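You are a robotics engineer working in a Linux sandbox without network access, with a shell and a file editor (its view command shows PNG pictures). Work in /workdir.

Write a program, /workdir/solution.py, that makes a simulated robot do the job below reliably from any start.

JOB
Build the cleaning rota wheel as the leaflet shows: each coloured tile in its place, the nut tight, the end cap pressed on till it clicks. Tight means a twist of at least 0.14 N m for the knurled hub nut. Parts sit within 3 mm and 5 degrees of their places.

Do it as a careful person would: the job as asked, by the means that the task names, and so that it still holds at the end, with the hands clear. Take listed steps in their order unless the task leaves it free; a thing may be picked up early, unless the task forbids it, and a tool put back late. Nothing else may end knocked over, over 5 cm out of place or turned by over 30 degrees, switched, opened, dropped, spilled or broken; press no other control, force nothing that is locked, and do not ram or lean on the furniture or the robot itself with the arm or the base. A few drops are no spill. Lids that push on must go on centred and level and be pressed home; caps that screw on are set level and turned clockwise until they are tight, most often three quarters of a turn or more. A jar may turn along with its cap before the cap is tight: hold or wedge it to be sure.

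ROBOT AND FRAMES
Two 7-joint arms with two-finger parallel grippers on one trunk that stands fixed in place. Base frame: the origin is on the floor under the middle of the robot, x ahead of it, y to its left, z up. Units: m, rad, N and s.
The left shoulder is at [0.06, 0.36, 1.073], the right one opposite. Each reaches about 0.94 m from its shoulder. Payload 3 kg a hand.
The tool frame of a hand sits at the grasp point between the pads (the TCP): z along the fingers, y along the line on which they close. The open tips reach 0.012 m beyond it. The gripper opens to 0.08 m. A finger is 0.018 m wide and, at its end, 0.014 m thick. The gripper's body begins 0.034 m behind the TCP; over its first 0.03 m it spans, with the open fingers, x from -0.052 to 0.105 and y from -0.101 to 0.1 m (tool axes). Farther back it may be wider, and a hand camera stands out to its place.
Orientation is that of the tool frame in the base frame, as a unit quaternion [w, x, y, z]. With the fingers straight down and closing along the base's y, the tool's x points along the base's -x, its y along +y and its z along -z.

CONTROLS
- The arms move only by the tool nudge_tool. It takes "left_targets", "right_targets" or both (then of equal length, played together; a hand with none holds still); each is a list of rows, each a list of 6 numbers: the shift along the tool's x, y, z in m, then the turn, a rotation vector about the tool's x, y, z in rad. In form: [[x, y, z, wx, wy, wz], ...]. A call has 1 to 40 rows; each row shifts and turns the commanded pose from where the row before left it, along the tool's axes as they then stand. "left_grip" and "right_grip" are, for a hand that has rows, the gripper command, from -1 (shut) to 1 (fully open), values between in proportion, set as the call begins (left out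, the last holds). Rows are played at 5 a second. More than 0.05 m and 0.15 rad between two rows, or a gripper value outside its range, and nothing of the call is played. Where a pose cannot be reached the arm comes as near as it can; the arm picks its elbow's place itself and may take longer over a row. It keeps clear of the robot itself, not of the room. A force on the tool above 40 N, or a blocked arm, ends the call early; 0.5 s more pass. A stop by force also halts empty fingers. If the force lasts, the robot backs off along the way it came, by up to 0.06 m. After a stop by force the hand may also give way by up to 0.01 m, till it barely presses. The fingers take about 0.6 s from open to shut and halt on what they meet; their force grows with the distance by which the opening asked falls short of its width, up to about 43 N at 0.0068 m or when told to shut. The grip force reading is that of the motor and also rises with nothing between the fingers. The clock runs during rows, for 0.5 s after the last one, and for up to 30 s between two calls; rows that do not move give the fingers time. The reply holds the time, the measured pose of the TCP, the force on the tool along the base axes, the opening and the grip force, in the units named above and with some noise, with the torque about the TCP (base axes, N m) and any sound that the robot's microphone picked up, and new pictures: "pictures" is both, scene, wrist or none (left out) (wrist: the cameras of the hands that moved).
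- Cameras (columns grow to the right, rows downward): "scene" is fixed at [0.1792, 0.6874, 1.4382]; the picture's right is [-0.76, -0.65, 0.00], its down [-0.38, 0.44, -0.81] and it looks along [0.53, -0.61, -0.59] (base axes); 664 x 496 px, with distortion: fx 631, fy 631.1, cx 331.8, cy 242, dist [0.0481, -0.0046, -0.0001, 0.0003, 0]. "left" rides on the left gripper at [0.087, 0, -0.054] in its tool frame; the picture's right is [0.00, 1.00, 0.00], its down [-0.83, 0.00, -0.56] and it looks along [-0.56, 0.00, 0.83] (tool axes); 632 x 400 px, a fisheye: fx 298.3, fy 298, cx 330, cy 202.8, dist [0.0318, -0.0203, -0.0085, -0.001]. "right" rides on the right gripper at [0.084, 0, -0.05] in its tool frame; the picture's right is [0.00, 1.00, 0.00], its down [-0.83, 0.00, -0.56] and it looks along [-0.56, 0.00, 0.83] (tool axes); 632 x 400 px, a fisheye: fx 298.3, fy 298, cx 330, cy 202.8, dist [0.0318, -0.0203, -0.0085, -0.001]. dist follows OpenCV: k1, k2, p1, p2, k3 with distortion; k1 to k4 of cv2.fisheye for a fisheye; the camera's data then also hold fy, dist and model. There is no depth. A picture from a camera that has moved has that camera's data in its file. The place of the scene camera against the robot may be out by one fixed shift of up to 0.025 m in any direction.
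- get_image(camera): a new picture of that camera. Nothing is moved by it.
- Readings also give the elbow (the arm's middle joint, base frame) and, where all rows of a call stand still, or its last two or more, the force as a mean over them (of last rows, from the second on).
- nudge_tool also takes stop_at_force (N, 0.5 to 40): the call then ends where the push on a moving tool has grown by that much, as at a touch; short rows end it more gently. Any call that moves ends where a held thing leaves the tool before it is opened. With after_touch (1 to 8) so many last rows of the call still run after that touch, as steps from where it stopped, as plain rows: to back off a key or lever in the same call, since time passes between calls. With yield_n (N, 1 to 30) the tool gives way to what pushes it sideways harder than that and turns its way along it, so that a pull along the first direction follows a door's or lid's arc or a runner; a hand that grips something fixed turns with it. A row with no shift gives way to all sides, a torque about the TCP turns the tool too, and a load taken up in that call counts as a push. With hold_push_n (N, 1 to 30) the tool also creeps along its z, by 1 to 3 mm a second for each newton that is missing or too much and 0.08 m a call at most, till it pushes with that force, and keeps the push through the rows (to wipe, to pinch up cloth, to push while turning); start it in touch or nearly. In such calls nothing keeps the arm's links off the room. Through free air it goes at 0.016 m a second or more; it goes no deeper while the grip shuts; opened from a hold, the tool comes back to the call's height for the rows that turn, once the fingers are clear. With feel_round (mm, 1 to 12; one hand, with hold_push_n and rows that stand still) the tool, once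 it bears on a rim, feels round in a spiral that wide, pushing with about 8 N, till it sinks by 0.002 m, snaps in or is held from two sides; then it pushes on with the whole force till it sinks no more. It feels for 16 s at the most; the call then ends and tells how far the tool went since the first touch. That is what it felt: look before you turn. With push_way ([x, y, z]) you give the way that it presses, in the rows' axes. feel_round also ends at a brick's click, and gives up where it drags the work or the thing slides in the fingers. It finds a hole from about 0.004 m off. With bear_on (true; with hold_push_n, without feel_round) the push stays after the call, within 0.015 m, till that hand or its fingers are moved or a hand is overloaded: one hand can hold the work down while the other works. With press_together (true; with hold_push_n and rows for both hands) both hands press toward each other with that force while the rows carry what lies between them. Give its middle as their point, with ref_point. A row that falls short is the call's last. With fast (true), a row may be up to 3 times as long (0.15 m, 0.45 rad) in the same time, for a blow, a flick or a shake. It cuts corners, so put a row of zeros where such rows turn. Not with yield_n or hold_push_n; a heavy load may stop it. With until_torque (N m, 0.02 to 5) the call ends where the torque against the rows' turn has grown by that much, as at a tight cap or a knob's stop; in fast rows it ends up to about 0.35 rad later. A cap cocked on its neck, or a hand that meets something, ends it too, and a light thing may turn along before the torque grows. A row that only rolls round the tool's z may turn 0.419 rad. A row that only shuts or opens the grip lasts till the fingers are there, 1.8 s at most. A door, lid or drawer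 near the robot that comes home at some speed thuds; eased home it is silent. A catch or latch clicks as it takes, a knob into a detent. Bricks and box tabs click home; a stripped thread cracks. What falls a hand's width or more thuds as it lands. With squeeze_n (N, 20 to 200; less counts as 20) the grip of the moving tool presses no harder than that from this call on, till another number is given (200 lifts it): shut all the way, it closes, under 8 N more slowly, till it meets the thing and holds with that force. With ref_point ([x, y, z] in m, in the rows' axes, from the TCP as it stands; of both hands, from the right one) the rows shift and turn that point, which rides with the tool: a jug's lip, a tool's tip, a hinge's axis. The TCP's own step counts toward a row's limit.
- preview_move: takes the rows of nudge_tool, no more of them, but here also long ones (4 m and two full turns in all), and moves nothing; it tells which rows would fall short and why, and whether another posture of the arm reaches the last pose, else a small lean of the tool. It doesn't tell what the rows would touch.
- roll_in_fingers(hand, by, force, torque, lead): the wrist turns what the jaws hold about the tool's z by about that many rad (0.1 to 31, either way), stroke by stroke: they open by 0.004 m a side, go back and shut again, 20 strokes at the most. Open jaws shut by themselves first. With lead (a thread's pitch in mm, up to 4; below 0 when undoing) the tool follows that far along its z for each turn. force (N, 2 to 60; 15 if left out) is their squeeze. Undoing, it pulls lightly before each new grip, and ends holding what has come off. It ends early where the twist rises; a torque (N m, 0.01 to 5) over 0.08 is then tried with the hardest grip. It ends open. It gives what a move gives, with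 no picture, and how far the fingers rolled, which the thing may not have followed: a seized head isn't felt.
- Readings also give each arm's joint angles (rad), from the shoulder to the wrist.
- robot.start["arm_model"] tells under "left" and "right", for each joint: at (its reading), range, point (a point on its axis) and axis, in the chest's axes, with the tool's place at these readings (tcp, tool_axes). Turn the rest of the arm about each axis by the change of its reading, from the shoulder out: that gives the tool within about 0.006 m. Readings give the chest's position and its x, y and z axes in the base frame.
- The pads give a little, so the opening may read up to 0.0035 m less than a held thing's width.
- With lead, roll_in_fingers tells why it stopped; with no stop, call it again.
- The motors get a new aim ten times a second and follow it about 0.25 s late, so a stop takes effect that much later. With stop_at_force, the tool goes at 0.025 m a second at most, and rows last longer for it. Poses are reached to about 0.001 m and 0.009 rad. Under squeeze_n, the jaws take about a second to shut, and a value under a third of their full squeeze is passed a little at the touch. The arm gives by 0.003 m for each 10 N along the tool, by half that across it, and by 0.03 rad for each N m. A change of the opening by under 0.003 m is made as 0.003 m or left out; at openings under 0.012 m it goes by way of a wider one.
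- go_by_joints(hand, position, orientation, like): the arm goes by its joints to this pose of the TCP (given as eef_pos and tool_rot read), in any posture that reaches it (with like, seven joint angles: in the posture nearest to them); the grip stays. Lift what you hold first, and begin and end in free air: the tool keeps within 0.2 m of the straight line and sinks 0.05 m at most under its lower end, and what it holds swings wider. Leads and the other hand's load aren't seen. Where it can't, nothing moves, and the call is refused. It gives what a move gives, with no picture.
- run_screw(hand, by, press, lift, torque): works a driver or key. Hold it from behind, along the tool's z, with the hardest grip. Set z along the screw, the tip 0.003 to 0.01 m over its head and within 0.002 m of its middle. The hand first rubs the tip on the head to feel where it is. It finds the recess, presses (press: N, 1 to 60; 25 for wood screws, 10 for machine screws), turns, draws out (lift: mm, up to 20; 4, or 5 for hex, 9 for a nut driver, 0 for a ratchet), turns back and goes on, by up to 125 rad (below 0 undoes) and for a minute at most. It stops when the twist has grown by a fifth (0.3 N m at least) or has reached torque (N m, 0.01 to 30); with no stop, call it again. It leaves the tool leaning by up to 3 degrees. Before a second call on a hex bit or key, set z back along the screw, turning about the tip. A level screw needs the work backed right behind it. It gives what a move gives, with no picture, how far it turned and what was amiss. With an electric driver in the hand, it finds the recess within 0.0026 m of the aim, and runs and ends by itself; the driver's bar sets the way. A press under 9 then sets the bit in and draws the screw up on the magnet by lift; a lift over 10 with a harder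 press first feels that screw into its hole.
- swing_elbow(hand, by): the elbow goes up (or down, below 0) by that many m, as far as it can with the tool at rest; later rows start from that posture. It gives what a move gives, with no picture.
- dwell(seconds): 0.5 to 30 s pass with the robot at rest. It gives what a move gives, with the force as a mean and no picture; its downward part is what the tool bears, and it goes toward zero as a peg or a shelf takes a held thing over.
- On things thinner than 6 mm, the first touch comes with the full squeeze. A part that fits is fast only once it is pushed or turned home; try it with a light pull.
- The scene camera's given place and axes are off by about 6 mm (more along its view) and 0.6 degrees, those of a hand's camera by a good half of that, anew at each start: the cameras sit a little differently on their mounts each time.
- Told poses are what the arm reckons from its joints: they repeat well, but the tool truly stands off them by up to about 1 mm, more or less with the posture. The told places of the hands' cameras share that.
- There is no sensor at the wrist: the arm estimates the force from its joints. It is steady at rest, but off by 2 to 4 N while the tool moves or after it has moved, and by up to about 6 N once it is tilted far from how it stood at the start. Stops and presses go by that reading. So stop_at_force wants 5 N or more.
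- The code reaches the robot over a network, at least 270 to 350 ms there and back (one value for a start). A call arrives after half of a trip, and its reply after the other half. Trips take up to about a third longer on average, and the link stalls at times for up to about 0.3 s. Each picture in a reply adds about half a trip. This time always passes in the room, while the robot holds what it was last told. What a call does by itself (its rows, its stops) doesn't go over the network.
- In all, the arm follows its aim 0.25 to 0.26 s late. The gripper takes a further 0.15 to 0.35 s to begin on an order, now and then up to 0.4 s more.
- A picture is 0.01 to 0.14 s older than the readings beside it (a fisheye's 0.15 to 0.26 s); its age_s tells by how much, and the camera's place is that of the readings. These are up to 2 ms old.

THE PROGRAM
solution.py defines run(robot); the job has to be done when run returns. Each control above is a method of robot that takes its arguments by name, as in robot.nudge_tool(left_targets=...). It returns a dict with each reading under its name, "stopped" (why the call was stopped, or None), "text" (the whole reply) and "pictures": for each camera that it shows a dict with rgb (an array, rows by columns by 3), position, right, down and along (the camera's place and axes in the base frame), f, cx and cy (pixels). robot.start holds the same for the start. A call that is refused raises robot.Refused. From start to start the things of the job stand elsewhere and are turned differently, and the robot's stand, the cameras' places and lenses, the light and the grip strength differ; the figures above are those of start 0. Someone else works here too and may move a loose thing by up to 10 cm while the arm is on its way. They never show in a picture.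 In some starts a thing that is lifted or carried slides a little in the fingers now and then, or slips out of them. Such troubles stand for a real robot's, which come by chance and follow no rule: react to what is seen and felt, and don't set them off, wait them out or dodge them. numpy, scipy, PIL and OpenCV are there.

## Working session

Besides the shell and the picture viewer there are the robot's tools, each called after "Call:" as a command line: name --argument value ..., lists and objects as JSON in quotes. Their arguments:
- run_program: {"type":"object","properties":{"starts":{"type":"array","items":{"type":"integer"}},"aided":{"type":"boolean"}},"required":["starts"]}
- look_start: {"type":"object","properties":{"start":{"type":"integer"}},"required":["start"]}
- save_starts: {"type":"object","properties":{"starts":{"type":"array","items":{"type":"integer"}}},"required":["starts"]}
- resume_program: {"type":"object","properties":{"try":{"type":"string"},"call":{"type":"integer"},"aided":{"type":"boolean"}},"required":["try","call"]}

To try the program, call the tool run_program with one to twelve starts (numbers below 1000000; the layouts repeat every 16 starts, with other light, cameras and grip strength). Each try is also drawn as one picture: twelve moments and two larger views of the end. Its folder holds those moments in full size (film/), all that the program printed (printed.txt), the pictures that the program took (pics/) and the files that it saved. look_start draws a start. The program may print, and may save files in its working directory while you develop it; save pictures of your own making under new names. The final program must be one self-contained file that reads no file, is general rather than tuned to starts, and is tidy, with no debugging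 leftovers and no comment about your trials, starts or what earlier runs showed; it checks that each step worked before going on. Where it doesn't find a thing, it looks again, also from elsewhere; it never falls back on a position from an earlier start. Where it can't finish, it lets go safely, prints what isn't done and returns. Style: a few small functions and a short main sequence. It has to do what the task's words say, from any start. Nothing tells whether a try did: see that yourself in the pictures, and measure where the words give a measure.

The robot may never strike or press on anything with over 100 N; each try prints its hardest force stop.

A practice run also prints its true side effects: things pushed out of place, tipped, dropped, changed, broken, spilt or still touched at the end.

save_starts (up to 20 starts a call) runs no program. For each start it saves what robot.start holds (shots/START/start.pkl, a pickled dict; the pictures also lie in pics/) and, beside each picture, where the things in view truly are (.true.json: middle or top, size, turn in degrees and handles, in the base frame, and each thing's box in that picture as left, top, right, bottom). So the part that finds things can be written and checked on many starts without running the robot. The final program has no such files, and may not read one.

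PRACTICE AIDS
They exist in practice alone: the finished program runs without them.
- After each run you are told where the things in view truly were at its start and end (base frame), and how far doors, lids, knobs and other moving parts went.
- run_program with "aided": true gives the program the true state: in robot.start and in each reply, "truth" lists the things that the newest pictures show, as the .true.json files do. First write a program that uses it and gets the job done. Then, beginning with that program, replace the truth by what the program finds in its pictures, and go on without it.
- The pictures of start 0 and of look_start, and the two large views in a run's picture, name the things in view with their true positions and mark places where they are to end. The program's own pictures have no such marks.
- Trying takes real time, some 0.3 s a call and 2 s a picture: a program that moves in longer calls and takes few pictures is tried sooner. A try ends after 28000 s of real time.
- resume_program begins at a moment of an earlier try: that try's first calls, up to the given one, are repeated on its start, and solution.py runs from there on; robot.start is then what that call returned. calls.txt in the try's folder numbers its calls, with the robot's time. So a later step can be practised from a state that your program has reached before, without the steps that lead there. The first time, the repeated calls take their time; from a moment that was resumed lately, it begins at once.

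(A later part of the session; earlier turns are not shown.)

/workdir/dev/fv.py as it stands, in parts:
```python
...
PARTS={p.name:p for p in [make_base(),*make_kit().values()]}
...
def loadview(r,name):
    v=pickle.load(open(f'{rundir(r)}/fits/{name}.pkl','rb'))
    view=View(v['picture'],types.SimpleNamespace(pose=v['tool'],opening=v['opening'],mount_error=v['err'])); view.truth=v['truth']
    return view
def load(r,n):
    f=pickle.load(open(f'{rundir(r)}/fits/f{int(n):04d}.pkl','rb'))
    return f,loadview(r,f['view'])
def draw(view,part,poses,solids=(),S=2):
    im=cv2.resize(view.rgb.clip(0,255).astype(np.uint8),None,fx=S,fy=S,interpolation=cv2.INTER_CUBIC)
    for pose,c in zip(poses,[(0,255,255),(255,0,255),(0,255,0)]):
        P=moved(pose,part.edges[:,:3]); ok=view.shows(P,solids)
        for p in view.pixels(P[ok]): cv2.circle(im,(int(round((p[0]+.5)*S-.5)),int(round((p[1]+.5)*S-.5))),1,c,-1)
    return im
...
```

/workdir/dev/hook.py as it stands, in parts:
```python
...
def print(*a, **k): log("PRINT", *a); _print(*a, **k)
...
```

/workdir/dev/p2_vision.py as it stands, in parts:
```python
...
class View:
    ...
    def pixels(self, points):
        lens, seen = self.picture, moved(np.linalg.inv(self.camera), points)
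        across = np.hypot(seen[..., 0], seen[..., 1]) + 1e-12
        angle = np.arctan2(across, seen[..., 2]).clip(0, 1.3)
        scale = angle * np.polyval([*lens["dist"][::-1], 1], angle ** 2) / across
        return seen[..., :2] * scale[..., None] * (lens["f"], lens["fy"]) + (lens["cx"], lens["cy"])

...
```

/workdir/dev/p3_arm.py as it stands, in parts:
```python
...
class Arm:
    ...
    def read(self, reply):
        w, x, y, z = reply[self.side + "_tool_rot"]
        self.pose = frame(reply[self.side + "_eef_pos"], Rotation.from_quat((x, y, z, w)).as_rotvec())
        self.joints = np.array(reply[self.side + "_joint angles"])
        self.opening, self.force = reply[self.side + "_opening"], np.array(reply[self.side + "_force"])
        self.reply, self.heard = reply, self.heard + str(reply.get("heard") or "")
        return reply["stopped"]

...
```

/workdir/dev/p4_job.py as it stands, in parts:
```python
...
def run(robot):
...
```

```bash
cd /workdir; awk '/> mount end cap/{f=1} f{print}' runs/014_start1/log.txt | cut -c1-260 | head -150
```

```text
[346] > mount end cap
[346] > best_plan end cap
[346] < best_plan right take [ 0.62 -0.33  0.76] aim 300->359 lean 40 back 0.004 open 0.034 lift 0.04 seating True goal [0.7  0.06] cost 0.7 q [ 0.37  0.26 -0.21  2.26 -1.1   0.68 -1.01] cpu 0.3
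[347]   . nudge r 3  t=924.1 [0.6993, 0.0621, 0.9296] F [-0.3, 1.2, 1.1] op 0.0304  
[348]   . go_by r 0  t=927.0 [0.6167, -0.328, 0.9305] F [0.4, 1.8, 1.8] op 0.0304 ('q', [0.386, 0.204, -0.215, 2.272, -1.065, 0.709, -1.063]) 
[349]   . nudge r 5  t=928.8 [0.6157, -0.3279, 0.8063] F [0.2, 0.5, 1.1] op 0.0304  
[350]   . nudge r 1 {'right_grip': -0.15} t=930.4 [0.6158, -0.328, 0.8064] F [0.3, 0.3, 0.8] op 0.0346  
[351]   fit#132 end cap share=0.94 at [ 617.83 -333.96  740.06] h=-0.0 tilt=0.0 change [-1.   -2.19  0.11] r[ 0.  0. -0.]
[352]   . nudge r 2  t=932.8 [0.6159, -0.3296, 0.7792] F [0.9, -0.6, 1.0] op 0.0346  
[353]   . nudge r 5 {'stop_at_force': 9} t=934.6 [0.6154, -0.3308, 0.7566] F [0.6, 1.1, 2.1] op 0.0346  
[354]   . nudge r 1 {'right_grip': -1.0} t=936.0 [0.6155, -0.3309, 0.7567] F [0.6, 0.6, 1.4] op 0.017  
[355]   . nudge r 27  t=942.3 [0.6922, 0.0615, 0.8712] F [-0.8, 2.9, 2.3] op 0.017  
[355] > insert
[356]   fit#133 end cap share=0.75 at [698.33  61.79 854.55] h=58.9 tilt=0.4 change [ 1.41 -2.12 -0.1 ] r[0.23 0.16 0.02] held [-5.92 -0.16 16.9 ]
[356]   fit#134 base share=0.79 at [696.36  61.67 740.32] h=-9.5 tilt=0.1 change [-0.13 -0.34  0.23] r[0.04 0.02 0.03]
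[357]   . nudge r 2 {'stop_at_force': 10} t=944.7 [0.6893, 0.0611, 0.8609] F [1.2, 3.9, 2.2] op 0.017  
[358]   . nudge r 1 {'stop_at_force': 10} t=945.7 [0.6906, 0.0614, 0.8613] F [1.0, 3.0, 1.7] op 0.017  
[359]   . nudge r 1 {'stop_at_force': 10} t=946.8 [0.6896, 0.0622, 0.8609] F [1.7, 3.5, 1.2] op 0.017  
[360]   . nudge r 1 {'stop_at_force': 10} t=947.8 [0.6897, 0.0611, 0.8607] F [1.3, 3.8, 1.1] op 0.017  
[361]   . nudge r 5 {'stop_at_force': 6} t=949.7 [0.69, 0.0613, 0.8575] F [1.7, 3.2, 2.6] op 0.017  stopped in row 5 (right hand): the force on the tool changed by as much as was asked; the commanded pose now lies on the row's line, as far along as the tool go
[362]   . nudge r 1  t=950.9 [0.6898, 0.061, 0.865] F [2.8, 3.3, 1.1] op 0.017  
[363]   fit#135 end cap share=0.55 at [696.38  61.07 848.38] h=58.9 tilt=0.5 change [ 1.44 -2.18 -0.43] r[0.11 0.12 0.04] held [-6.08 -0.16 17.2 ]
[363]   fit#136 end cap share=0.55 at [695.39  61.44 842.27] h=58.5 tilt=0.4 change [ 1.23 -1.08 -6.54] r[ 0.97 -0.04 -0.32] held [-10.82  -0.52  21.2 ]
[363] > put_back
[364]   . nudge r 32  t=959.4 [0.6158, -0.3296, 0.7703] F [-1.4, -0.2, 3.1] op 0.017  
[365]   . nudge r 4 {'stop_at_force': 6} t=961.0 [0.6152, -0.3299, 0.7566] F [-1.4, -0.6, 3.5] op 0.017  
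[366]   . nudge r 1 {'right_grip': -0.325} t=962.2 [0.6152, -0.33, 0.7566] F [-1.2, -0.8, 2.5] op 0.0272  
[367]   . nudge r 2  t=963.5 [0.615, -0.33, 0.8017] F [1.1, 1.3, 0.0] op 0.0272  
[367] < put_back <class 'NoneType'> cpu 0.0
[367] PRINT the end cap slid in the fingers; looking again
[367] > survey
[368]   . nudge r 6  t=965.6 [0.6147, -0.3302, 0.9297] F [2.0, 0.9, 2.0] op 0.0272  
[369]   . go_by r 0  t=968.1 [0.3997, -0.36, 1.0399] F [1.1, 0.7, -0.6] op 0.0272 ('q', [0.026, -0.632, -0.026, 2.752, -0.017, 1.016, 0.014]) 
[370]   . go_by l 0  t=971.4 [0.7035, 0.0392, 1.0079] F [1.4, 0.0, 1.1] op 0.0358 ('q', [0.4, 0.396, 0.072, 1.861, -0.745, 0.426, -2.065]) 
[371]   fit#137 base share=0.93 at [695.63  63.08 739.36] h=-9.2 tilt=0.1 change [-0.95  1.26 -0.97] r[-0.   -0.02  0.25]
[371]   fit#138 end cap share=0.97 at [ 618.06 -330.93  739.95] h=0.0 tilt=0.0 change [ 2.06  7.07 -0.05] r[-0.  0.  0.]
[371] < survey {'blue': [735.0, -15.0], 'yellow': [651.0, -6.0], 'red': [618.0, 70.0], 'purple': [668.0, 135.0], 'green': [746.0, 128.0], 'orange': [753.0, 40.0], 'spacer': [671.0, 50.0], 'wheel': [670.0, 52.0], 'disc': [672.0, 49.0], 'collar': [670.0, 51.0], 
[371] > mount end cap
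[371] > best_plan end cap
[371] < best_plan right take [ 0.62 -0.33  0.76] aim 300->359 lean 40 back 0.004 open 0.034 lift 0.04 seating True goal [0.7  0.06] cost 0.7 q [ 0.37  0.26 -0.21  2.27 -1.1   0.69 -1.01] cpu 0.3
[372]   . go_by l 0  t=978.0 [0.4204, 0.5199, 1.0395] F [0.3, -0.7, 1.3] op 0.0358 ('q', [-0.38, -0.431, -0.037, 2.599, -0.016, 0.976, -0.401]) 
[373]   . go_by r 0  t=980.5 [0.6162, -0.3269, 0.9295] F [-1.2, 0.2, 2.5] op 0.0272 ('q', [0.367, 0.208, -0.188, 2.269, -1.063, 0.723, -1.061]) 
[374]   . nudge r 5  t=982.4 [0.6152, -0.3262, 0.8073] F [0.0, -0.7, 1.2] op 0.0272  
[375]   . nudge r 1 {'right_grip': -0.15} t=983.6 [0.6152, -0.3265, 0.8075] F [0.1, -0.8, 1.1] op 0.0342  
[376]   fit#139 end cap share=0.94 at [ 617.14 -333.48  740.1 ] h=-0.0 tilt=0.0 change [-0.92 -2.56  0.15] r[ 0. -0. -0.]
[377]   . nudge r 2  t=986.2 [0.616, -0.3294, 0.7788] F [0.6, 1.1, 1.2] op 0.0342  
[378]   . nudge r 5 {'stop_at_force': 9} t=988.0 [0.6145, -0.33, 0.758] F [1.3, 0.9, 2.5] op 0.0342  
[379]   . nudge r 1 {'right_grip': -1.0} t=989.4 [0.6143, -0.3302, 0.7576] F [1.2, 0.7, 2.5] op 0.017  
[380]   . nudge r 27  t=995.7 [0.6913, 0.0622, 0.8718] F [1.9, 2.7, 2.7] op 0.017  
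[380] > insert
[381]   fit#140 end cap share=0.55 at [697.54  62.82 853.19] h=58.6 tilt=0.4 change [ 1.55 -1.63 -1.1 ] r[0.14 0.06 0.01] held [-7.08 -0.53 18.37]
[381]   fit#141 end cap share=0.64 at [696.77  62.99 851.76] h=58.4 tilt=2.2 change [ 1.29 -0.89 -2.54] r[ 1.94  0.76 -0.2 ] held [-8.59 -0.68 18.97]
[381]   fit#142 base share=0.79 at [696.35  61.78 740.29] h=-9.5 tilt=0.2 change [ 0.92 -1.16  0.94] r[ 0.02 -0.   -0.24]
[382]   . nudge r 1 {'stop_at_force': 10} t=998.1 [0.6897, 0.0617, 0.8639] F [1.7, 3.3, 4.2] op 0.017  
[383]   . nudge r 1 {'stop_at_force': 10} t=999.1 [0.6899, 0.0605, 0.8638] F [1.5, 3.6, 3.9] op 0.017  
[384]   . nudge r 1 {'stop_at_force': 10} t=1000.2 [0.6899, 0.0606, 0.8638] F [1.6, 3.5, 3.9] op 0.017  
[385]   . nudge r 5 {'stop_at_force': 6} t=1002.0 [0.6906, 0.062, 0.8549] F [1.0, 2.8, 3.9] op 0.017  
[385] < insert <class 'numpy.ndarray'> cpu 0.1
[386]   . nudge r 1 {'stop_at_force': 8} t=1003.1 [0.6902, 0.0609, 0.8547] F [2.6, 2.9, 4.0] op 0.017  
[387]   . nudge r 1 {'right_grip': -0.325} t=1004.6 [0.6894, 0.0609, 0.8545] F [1.0, 2.9, 2.9] op 0.0272  
[388]   . nudge r 2  t=1006.0 [0.6898, 0.0609, 0.8986] F [1.9, 3.4, 1.7] op 0.0272  
[389]   fit#143 base share=0.78 at [696.47  62.   740.45] h=-9.5 tilt=0.1 change [0.08 0.23 0.16] r[ 0.   -0.01 -0.  ]
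[389]   fit#144 end cap share=0.81 at [697.29  61.75 837.8 ] h=-9.5 tilt=1.4 change [0.79 0.14 4.35] r[-0.31  1.39 -0.  ]
[389] in_place end cap False [0.79 0.14 4.35] r[-0.31  1.39 -0.  ]
[389] < mount checkpoint 389 cpu 0.5
[389] > mount end cap
[389] in_place end cap False [0.79 0.14 4.35] r[-0.31  1.39 -0.  ]
[389] > best_plan end cap
[389] < best_plan right take [0.69 0.06 0.85] aim 336->359 lean 40 back 0.004 open 0.034 lift 0.12100000000000001 seating True goal [0.7  0.06] cost 3.4 q [ 0.77  0.61 -0.1   1.49 -0.77  0.87 -1.56] cpu 7.9
[390]   . nudge r 2  t=1016.5 [0.6895, 0.0619, 0.9301] F [2.9, 2.0, 0.6] op 0.0272  
[391]   . go_by r 0  t=1018.1 [0.6937, 0.0625, 0.9296] F [1.5, 2.0, 0.3] op 0.0272 ('q', [0.766, 0.709, -0.112, 1.511, -0.833, 0.771, -1.449]) 
[392]   . nudge r 1  t=1019.1 [0.6924, 0.0645, 0.9053] F [-0.3, 1.3, 1.7] op 0.0272  
[393]   . nudge r 1 {'right_grip': -0.15} t=1020.4 [0.6922, 0.0646, 0.905] F [-0.4, 0.9, 1.7] op 0.0342  
[394]   fit#145 end cap share=0.83 at [697.26  61.56 839.07] h=-9.5 tilt=2.3 change [-0.03 -0.2   1.27] r[ 0.04  0.89 -0.  ]
[395]   . nudge r 2  t=1023.0 [0.6935, 0.0637, 0.8778] F [-0.7, 2.5, 3.0] op 0.0342  
[396]   . nudge r 5 {'stop_at_force': 9} t=1025.0 [0.693, 0.0628, 0.8572] F [1.1, 1.4, 1.6] op 0.0342  
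[397]   . nudge r 1 {'right_grip': -1.0} t=1026.4 [0.693, 0.0631, 0.8572] F [0.8, 1.4, 1.5] op 0.0166  
[398]   . nudge r 13  t=1029.8 [0.6928, 0.0613, 0.8702] F [2.2, 1.6, 1.8] op 0.0166  
[398] > insert
[399]   fit#146 end cap share=0.45 at [697.32  61.45 849.36] h=13.6 tilt=1.7 change [ 0.23  0.16 -3.01] r[-0.19 -0.48  0.04] held [-10.09  -0.19  19.14]
[399]   fit#147 end cap share=0.70 at [697.17  61.53 847.04] h=13.6 tilt=0.6 change [ 0.19  0.27 -5.34] r[-0.5  -1.81  0.01] held [-11.71  -0.26  20.81]
[399]   fit#148 base share=0.78 at [696.61  61.65 740.58] h=-9.5 tilt=0.2 change [ 0.2  -0.32  0.14] r[ 0.03  0.03 -0.01]
[400]   . nudge r 1 {'stop_at_force': 10} t=1032.1 [0.6923, 0.0619, 0.8674] F [1.8, 1.9, 1.8] op 0.0166  
[401]   . nudge r 1 {'stop_at_force': 10} t=1033.2 [0.692, 0.0612, 0.8683] F [2.4, 2.6, 1.3] op 0.0166  
[402]   . nudge r 5 {'stop_at_force': 6} t=1035.0 [0.6921, 0.0602, 0.8586] F [0.7, 3.1, 2.4] op 0.0166  
[402] < insert <class 'numpy.ndarray'> cpu 0.1
[403]   . nudge r 1 {'stop_at_force': 8} t=1036.0 [0.6919, 0.061, 0.8575] F [1.7, 2.1, 2.4] op 0.0166  
[404]   . nudge r 1 {'right_grip': -0.325} t=1037.6 [0.6919, 0.061, 0.8575] F [1.4, 2.5, 2.4] op 0.0266  
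[405]   . nudge r 2  t=1038.8 [0.6919, 0.0609, 0.903] F [2.3, 2.3, 0.2] op 0.0266  
[406]   fit#149 base share=0.81 at [696.67  61.86 740.51] h=-9.5 tilt=0.2 change [ 0.03  0.21 -0.08] r[-0.    0.   -0.03]
[406]   fit#150 end cap share=0.75 at [697.65  61.57 840.46] h=-9.5 tilt=2.1 change [0.89 0.18 6.95] r[-0.41  1.97  0.  ]
[406] in_place end cap False [0.89 0.18 6.95] r[-0.41  1.97  0.  ]
[406] < mount checkpoint 406 cpu 8.0
[406] > mount end cap
[406] in_place end cap False [0.89 0.18 6.95] r[-0.41  1.97  0.  ]
[406] > best_plan end cap
[406] < best_plan right take [0.7  0.06 0.86] aim 80->69 lean 40 back 0.004 open 0.034 lift 0.12100000000000001 seating True goal [0.7  0.06] cost 3.3 q [ 0.64  0.56 -0.16  1.58  0.96  0.77  1.62] cpu 7.5
[407]   . nudge r 2  t=1048.9 [0.6925, 0.0612, 0.9303] F [0.9, 2.9, -0.1] op 0.0266  
[408]   . go_by r 0  t=1054.2 [0.6973, 0.0568, 0.9299] F [1.9, 1.9, -1.9] op 0.0266 ('q', [0.59, 0.67, -0.087, 1.583, 1.04, 0.674, 1.494]) 
[409]   . nudge r 1  t=1055.3 [0.6964, 0.057, 0.9075] F [3.5, 2.6, -0.7] op 0.0266  
[410]   . nudge r 1 {'right_grip': -0.15} t=1056.8 [0.6963, 0.057, 0.9077] F [3.5, 2.6, -0.5] op 0.0336  
[411]   fit#151 end cap share=0.78 at [696.15  63.5  843.55] h=-9.5 tilt=3.5 change [-1.91  1.64  3.03] r[-2.07  0.6  -0.02]
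[412]   . nudge r 2  t=1059.3 [0.6952, 0.0595, 0.8824] F [3.0, 1.4, -0.7] op 0.0336  
[413]   . nudge r 5 {'stop_at_force': 9} t=1061.3 [0.696, 0.0585, 0.8605] F [2.1, 2.4, 0.1] op 0.0336  
[414]   . nudge r 1 {'right_grip': -1.0} t=1063.0 [0.6959, 0.0586, 0.8605] F [2.4, 2.2, 0.0] op 0.0166  
[415]   . nudge r 13  t=1066.5 [0.6954, 0.0578, 0.8706] F [1.5, 2.0, 1.2] op 0.0166  
[415] > insert
[416]   fit#152 end cap share=0.75 at [696.55  64.26 854.48] h=-21.7 tilt=3.8 change [-1.02  1.67  0.73] r[-0.33 -0.06  0.08] held [-5.37 -0.98 16.68]
[416]   fit#153 base share=1.00 at [697.01  61.85 739.99] h=-9.5 tilt=0.1 change [ 0.33  0.05 -0.52] r[-0.13 -0.02 -0.03]
[417]   . nudge r 2 {'stop_at_force': 10} t=1069.1 [0.6943, 0.0561, 0.8608] F [2.9, 4.9, 4.2] op 0.0163  
[418]   . nudge r 1 {'stop_at_force': 10} t=1070.1 [0.6942, 0.0559, 0.8601] F [2.7, 6.3, 4.2] op 0.0163  
[419]   . nudge r 1 {'stop_at_force': 10} t=1071.1 [0.6942, 0.0559, 0.86] F [1.9, 7.2, 4.5] op 0.0163  
[420]   . nudge r 1 {'stop_at_force': 10} t=1072.1 [0.6942, 0.0556, 0.86] F [1.5, 10.5, 4.5] op 0.0163  
[421]   . nudge r 1 {'stop_at_force': 10} t=1073.1 [0.6941, 0.0555, 0.86] F [1.3, 10.6, 4.5] op 0.0163  
[422]   . nudge r 5 {'stop_at_force': 6} t=1074.6 [0.694, 0.0558, 0.8604] F [2.4, 4.4, 2.1] op 0.0163  stopped in row 3 (right hand): the force on the tool changed by as much as was asked; the commanded pose now lies on the row's line, as far along as the tool
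[423]   . nudge r 1  t=1075.6 [0.6944, 0.0544, 0.8674] F [1.9, 1.9, -0.3] op 0.0163  
[424]   fit#154 end cap share=0.43 at [697.28  63.44 855.03] h=-21.5 tilt=0.1 change [-1.01  3.12  3.8 ] r[-0.47 -0.07  0.08] held [-2.24 -0.82 15.38]
[424]   fit#155 end cap share=0.50 at [697.2   63.32 856.23] h=-21.4 tilt=1.7 change [-1.04  2.98  5.  ] r[-2.08 -0.27  0.14] held [-1.54 -0.8  14.4 ]
[424] > put_back
[425]   . nudge r 1  t=1078.0 [0.6953, 0.0577, 0.8697] F [3.7, 2.5, 0.5] op 0.0163  
[426]   . nudge r 15  t=1081.8 [0.6955, 0.0599, 0.8715] F [1.2, 0.8, -0.1] op 0.0163  
[427]   . nudge r 3 {'stop_at_force': 6} t=1083.2 [0.6959, 0.0587, 0.8684] F [2.5, 1.6, 1.6] op 0.0166  stopped in row 3 (right hand): the force on the tool changed by as much as was asked; the commanded pose now lies on the row's line, as far along as the too
[428]   . nudge r 1 {'right_grip': -0.325} t=1084.5 [0.6956, 0.059, 0.8684] F [2.4, 2.1, 1.2] op 0.0266  
[429]   . nudge r 2  t=1085.8 [0.6946, 0.0586, 0.913] F [3.1, 1.4, -0.3] op 0.0266  
[429] < put_back <class 'NoneType'> cpu 0.0
[429] PRINT the end cap slid in the fingers; looking again
[429] > survey
[430]   . nudge r 1  t=1086.8 [0.6954, 0.0588, 0.9297] F [3.3, 1.5, -1.1] op 0.0266  
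[431]   . go_by r 0  t=1090.0 [0.3998, -0.36, 1.04] F [1.5, 2.8, -1.0] op 0.0266 ('q', [0.023, -0.627, -0.021, 2.747, -0.014, 1.023, 0.012]) 
[432]   . go_by l 0  t=1093.4 [0.7039, 0.0392, 1.0079] F [-1.3, -0.7, -0.6] op 0.0358 ('q', [0.417, 0.396, 0.052, 1.862, -0.735, 0.422, -2.075]) 
[433]   fit#156 base share=0.97 at [695.69  63.22 739.36] h=-9.2 tilt=0.1 change [-1.53  1.13 -0.63] r[ 0.   -0.01  0.3 ]
[434]   . go_by l 0  t=1099.7 [0.4199, 0.5195, 1.0406] F [0.5, -0.4, 2.9] op 0.0358 ('q', [-0.379, -0.436, -0.037, 2.602, -0.021, 0.972, -0.396]) 
[435]   . go_by r 0  t=1104.3 [0.7032, -0.2, 1.0082] F [1.2, 2.1, 1.2] op 0.0266 ('q', [0.41, 0.246, -0.202, 2.145, -0.471, 0.175, -2.475]) 
[436]   fit#157 end cap share=0.94 at [645.15 179.76 757.57] h=0.0 tilt=0.8 change [ 1.15  1.76 -2.43] r[0.75 0.3  0.  ]
[436] < survey {'blue': [735.0, -15.0], 'yellow': [651.0, -6.0], 'red': [618.0, 70.0], 'purple': [668.0, 135.0], 'green': [746.0, 128.0], 'orange': [753.0, 40.0], 'spacer': [671.0, 50.0], 'wheel': [670.0, 52.0], 'disc': [672.0, 49.0], 'collar': [670.0, 51.0], 
[436] > mount end cap
[436] > best_plan end cap
[436] < best_plan left take [0.64 0.18 0.77] aim 300->300 lean 40 back 0.004 open 0.034 lift 0.04 seating True goal [0.7  0.06] cost 2.1 q [0.01 0.3  0.27 2.19 1.24 0.43 1.24] cpu 1.9
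[437]   . go_by r 0  t=1113.9 [0.3998, -0.3598, 1.0399] F [0.9, 1.0, 0.1] op 0.0266 ('q', [0.019, -0.628, -0.019, 2.749, -0.009, 1.021, 0.01]) 
[438]   . go_by l 0  t=1117.2 [0.6428, 0.1835, 0.9298] F [-0.6, -0.4, 2.2] op 0.0358 ('q', [-0.017, 0.29, 0.293, 2.19, 1.22, 0.428, 1.257]) 
[439]   . nudge l 5  t=1119.0 [0.643, 0.1835, 0.825] F [-2.3, -0.4, 2.6] op 0.0358  
[440]   . nudge l 1 {'left_grip': -0.15} t=1120.0 [0.6428, 0.1838, 0.8249] F [-2.0, 0.0, 2.3] op 0.0358  
[441]   fit#158 end cap share=0.92 at [644.63 179.71 758.05] h=0.0 tilt=0.8 change [-0.53 -0.04  0.47] r[-0.7   0.49 -0.01]
[442]   . nudge l 2  t=1122.5 [0.6429, 0.1838, 0.7971] F [-0.5, -1.9, 1.9] op 0.0358  
[443]   . nudge l 5 {'stop_at_force': 9} t=1124.3 [0.6421, 0.1835, 0.7746] F [0.8, -1.4, 1.8] op 0.0358  
[444]   . nudge l 1 {'left_grip': -1.0} t=1125.8 [0.642, 0.1835, 0.7746] F [0.4, -1.6, 1.8] op 0.017  
[445]   . nudge l 11  t=1129.0 [0.6932, 0.0676, 0.8701] F [-1.2, -0.6, 0.9] op 0.017  
[445] > insert
[446]   fit#159 end cap share=1.00 at [694.32  63.2  852.17] h=0.3 tilt=0.8 change [-1.17 -0.51 -1.43] r[ 0.01 -0.02 -0.08] held [-8.01  1.29 16.68]
[446]   fit#160 base share=1.00 at [695.16  63.06 739.86] h=-9.3 tilt=0.1 change [-0.49 -0.24  0.5 ] r[ 0.07 -0.01 -0.04]
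```

```bash
cd /workdir; ls runs/014_start2 runs/014_start2/film; sed -i 's/def rundir(r): .*/def rundir(r): return glob.glob(f"\/workdir\/runs\/{int(str(r).split(chr(58))[0]):03d}_start"+(str(r).split(chr(58))[1] if chr(58) in str(r) else "*"))[0]/' dev/fv.py
cat > dev/embed.py <<'E'
"""python3 dev/embed.py run[:start] statecall -> prints a line defining _S"""
import sys,glob,pickle,base64
r=sys.argv[1].split(':')
p=glob.glob(f'/workdir/runs/{int(r[0]):03d}_start'+(r[1] if len(r)>1 else '*'))[0]+f'/state{sys.argv[2]}.pkl'
print("import base64\n_S=pickle.loads(base64.b64decode(%r))"%base64.b64encode(open(p,'rb').read()).decode())
E
cat > /tmp/a.py <<'E'
import sys; sys.argv=['x']
exec(open('/workdir/dev/fv.py').read().split("if __name__")[0])
for n in ('v0216','v0225'):
    v=loadview('14:2',n)
    for t in v.truth:
        if any(w in t['name'] for w in ('spacer','base')): print(n,t)
ims=[]
for n in ('v0216','v0225'):
    v=loadview('14:2',n); p=v.pixels(np.array([0.6963,0.0434,0.81])).astype(int)
    ims.append(cv2.resize(v.rgb[max(p[1]-110,0):,p[0]-80:p[0]+80][:200].astype(np.uint8),None,fx=4,fy=4,interpolation=cv2.INTER_CUBIC))
h=min(i.shape[0] for i in ims)
cv2.imwrite('/tmp/v.png',np.hstack([i[:h] for i in ims])[...,::-1])
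E
python3 /tmp/a.py; for r in runs/009_start4 runs/01[0-4]*; do echo $r; grep -h -A1 "< insert" $r/log.txt | grep "'stop_at_force': 8" | cut -c1-200; done
```

```text
runs/014_start2:
calls.txt
film
film.png
fits
log.txt
pics
printed.txt
solution.py
state108.pkl
state123.pkl
state137.pkl
state152.pkl
state169.pkl
state183.pkl
state206.pkl
state247.pkl
state267.pkl
state287.pkl
state307.pkl
state327.pkl
state47.pkl
state62.pkl
state76.pkl
state93.pkl

runs/014_start2/film:
00_0s.png
01_37s.png
02_66s.png
03_119s.png
04_154s.png
05_229s.png
06_293s.png
07_413s.png
08_510s.png
09_726s.png
10_853s.png
11_986s.png
v0216 {'name': 'rota base', 'centre': [0.684, 0.045, 0.79], 'size': [0.26, 0.252, 0.101], 'yaw': -96.0, 'tilt': 0, 'foot_top_z': [0.74, 0.841]}
v0216 {'name': 'spacer bush', 'centre': [0.697, 0.045, 0.862], 'size': [0.038, 0.038, 0.018], 'yaw': -94.0, 'tilt': 1, 'foot_top_z': [0.852, 0.871]}
v0225 {'name': 'rota base', 'centre': [0.684, 0.045, 0.79], 'size': [0.26, 0.252, 0.101], 'yaw': -96.0, 'tilt': 0, 'foot_top_z': [0.74, 0.841]}
v0225 {'name': 'spacer bush', 'centre': [0.696, 0.045, 0.822], 'size': [0.038, 0.038, 0.018], 'yaw': -94.0, 'tilt': 0, 'foot_top_z': [0.813, 0.831]}
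runs/009_start4
runs/010_start4
runs/011_start4
runs/012_start4
runs/013_start4
runs/014_start1
[244]   . nudge r 21 {'stop_at_force': 8} t=543.8 [0.6702, 0.0463, 0.8312] F [1.4, 1.5, 0.9] op 0.0368  stopped in row 8 (right hand): the force on the tool changed by as much as was asked; the comman
[261]   . nudge l 16 {'stop_at_force': 8} t=579.3 [0.6691, 0.0565, 0.8376] F [0.5, -0.7, 2.0] op 0.0333  stopped in row 8 (left hand): the force on the tool changed by as much as was asked; the comman
[281]   . nudge r 11 {'stop_at_force': 8} t=617.3 [0.6722, 0.0458, 0.8293] F [3.0, 1.9, 1.0] op 0.0525  stopped in row 8 (right hand): the force on the tool changed by as much as was asked; the comman
[299]   . nudge l 8 {'stop_at_force': 8} t=656.4 [0.6684, 0.0557, 0.8202] F [0.1, 1.3, -0.4] op 0.025  
[316]   . nudge r 4 {'stop_at_force': 8} t=690.3 [0.6703, 0.0455, 0.8397] F [3.1, 2.3, 1.9] op 0.0304  
[386]   . nudge r 1 {'stop_at_force': 8} t=1003.1 [0.6902, 0.0609, 0.8547] F [2.6, 2.9, 4.0] op 0.017  
[403]   . nudge r 1 {'stop_at_force': 8} t=1036.0 [0.6919, 0.061, 0.8575] F [1.7, 2.1, 2.4] op 0.0166  
runs/014_start2
[222]   . nudge r 21 {'stop_at_force': 8} t=481.8 [0.6925, 0.0419, 0.8302] F [-1.8, 1.8, 1.3] op 0.037  stopped in row 8 (right hand): the force on the tool changed by as much as was asked; the comman
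runs/014_start5
[254]   . nudge r 20 {'stop_at_force': 8} t=588.3 [0.6705, 0.0465, 0.7712] F [1.0, -0.5, -0.3] op 0.0363  
[274]   . nudge l 16 {'stop_at_force': 8} t=631.2 [0.6682, 0.0506, 0.8009] F [-0.6, 0.7, 2.7] op 0.0323  stopped in row 16 (left hand): the force on the tool changed by as much as was asked; the comma
[291]   . nudge r 12 {'stop_at_force': 8} t=668.2 [0.6711, 0.0462, 0.8082] F [1.3, 2.4, -0.6] op 0.0526  
[308]   . nudge l 8 {'stop_at_force': 8} t=702.2 [0.67, 0.0542, 0.8299] F [-2.2, 1.7, 4.5] op 0.0244  stopped in row 8 (left hand): the force on the tool changed by as much as was asked; the commanded
[325]   . nudge r 4 {'stop_at_force': 8} t=735.8 [0.6701, 0.0466, 0.8386] F [2.1, 1.3, 0.7] op 0.0302  
[370]   . nudge r 1 {'stop_at_force': 8} t=994.8 [0.7519, 0.0402, 0.8507] F [4.5, 4.2, 2.0] op 0.0171  
```

View /tmp/v.png

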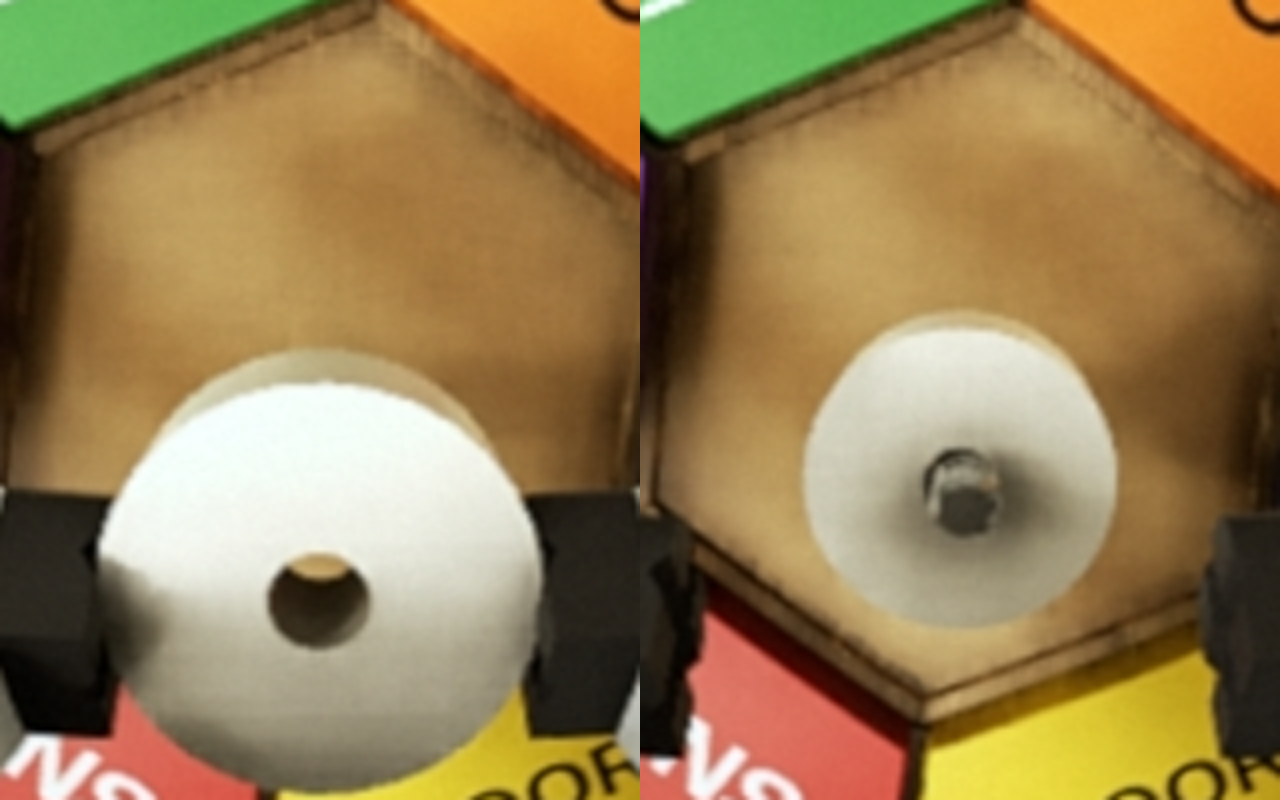

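```bash
cd /workdir; cat > /tmp/a.py <<'E'
import sys; sys.argv=['x']
exec(open('/workdir/dev/fv.py').read().split("if __name__")[0])
ims=[]
for r,n in (('14:1',133),('14:1',135),('14:1',140),('14:1',144),('14:1',146),('14:1',152),('14:1',154),('14:1',159)):
    f,v=load(r,n); part=PARTS[f['name']]
    t=[t for t in v.truth if 'cap' in t['name']]
    print(n,f['pose'][:3,3]*1e3,f['share'],t)
    p=v.pixels(f['pose'][:3,3]+(0,0,0.012)).astype(int)
    S=4
    im=draw(v,part,[f['start'],f['pose']],f['solids'],S)
    ims.append(im[(p[1]-45)*S:(p[1]+45)*S,(p[0]-45)*S:(p[0]+45)*S])
cv2.imwrite('/tmp/v.png',np.vstack([np.hstack(ims[:4]),np.hstack(ims[4:])])[...,::-1])
E
python3 /tmp/a.py
```

```text
133 [698.33  61.79 854.55] 0.75 [{'name': 'end cap', 'centre': [0.696, 0.062, 0.863], 'size': [0.018, 0.018, 0.017], 'yaw': -49.0, 'tilt': 0, 'foot_top_z': [0.855, 0.872]}]
135 [696.38  61.07 848.38] 0.55 [{'name': 'end cap', 'centre': [0.694, 0.061, 0.857], 'size': [0.018, 0.018, 0.017], 'yaw': -50.0, 'tilt': 1, 'foot_top_z': [0.849, 0.866]}]
140 [697.54  62.82 853.19] 0.5454545454545454 [{'name': 'end cap', 'centre': [0.695, 0.063, 0.863], 'size': [0.018, 0.018, 0.017], 'yaw': -49.0, 'tilt': 0, 'foot_top_z': [0.854, 0.872]}]
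144 [697.29  61.75 837.8 ] 0.8055555555555556 [{'name': 'end cap', 'centre': [0.697, 0.062, 0.842], 'size': [0.018, 0.018, 0.017], 'yaw': -48.0, 'tilt': 0, 'foot_top_z': [0.833, 0.85]}]
146 [697.32  61.45 849.36] 0.45 [{'name': 'end cap', 'centre': [0.697, 0.062, 0.855], 'size': [0.018, 0.018, 0.017], 'yaw': -25.0, 'tilt': 0, 'foot_top_z': [0.847, 0.864]}]
152 [696.55  64.26 854.48] 0.75 [{'name': 'end cap', 'centre': [0.695, 0.061, 0.852], 'size': [0.018, 0.018, 0.017], 'yaw': -37.0, 'tilt': 0, 'foot_top_z': [0.843, 0.86]}]
154 [697.28  63.44 855.03] 0.43478260869565216 [{'name': 'end cap', 'centre': [0.696, 0.06, 0.849], 'size': [0.018, 0.018, 0.017], 'yaw': -36.0, 'tilt': 13, 'foot_top_z': [0.839, 0.86]}]
159 [694.32  63.2  852.17] 1.0 [{'name': 'end cap', 'centre': [0.696, 0.062, 0.858], 'size': [0.018, 0.018, 0.017], 'yaw': -137.0, 'tilt': 180, 'foot_top_z': [0.85, 0.867]}]
```

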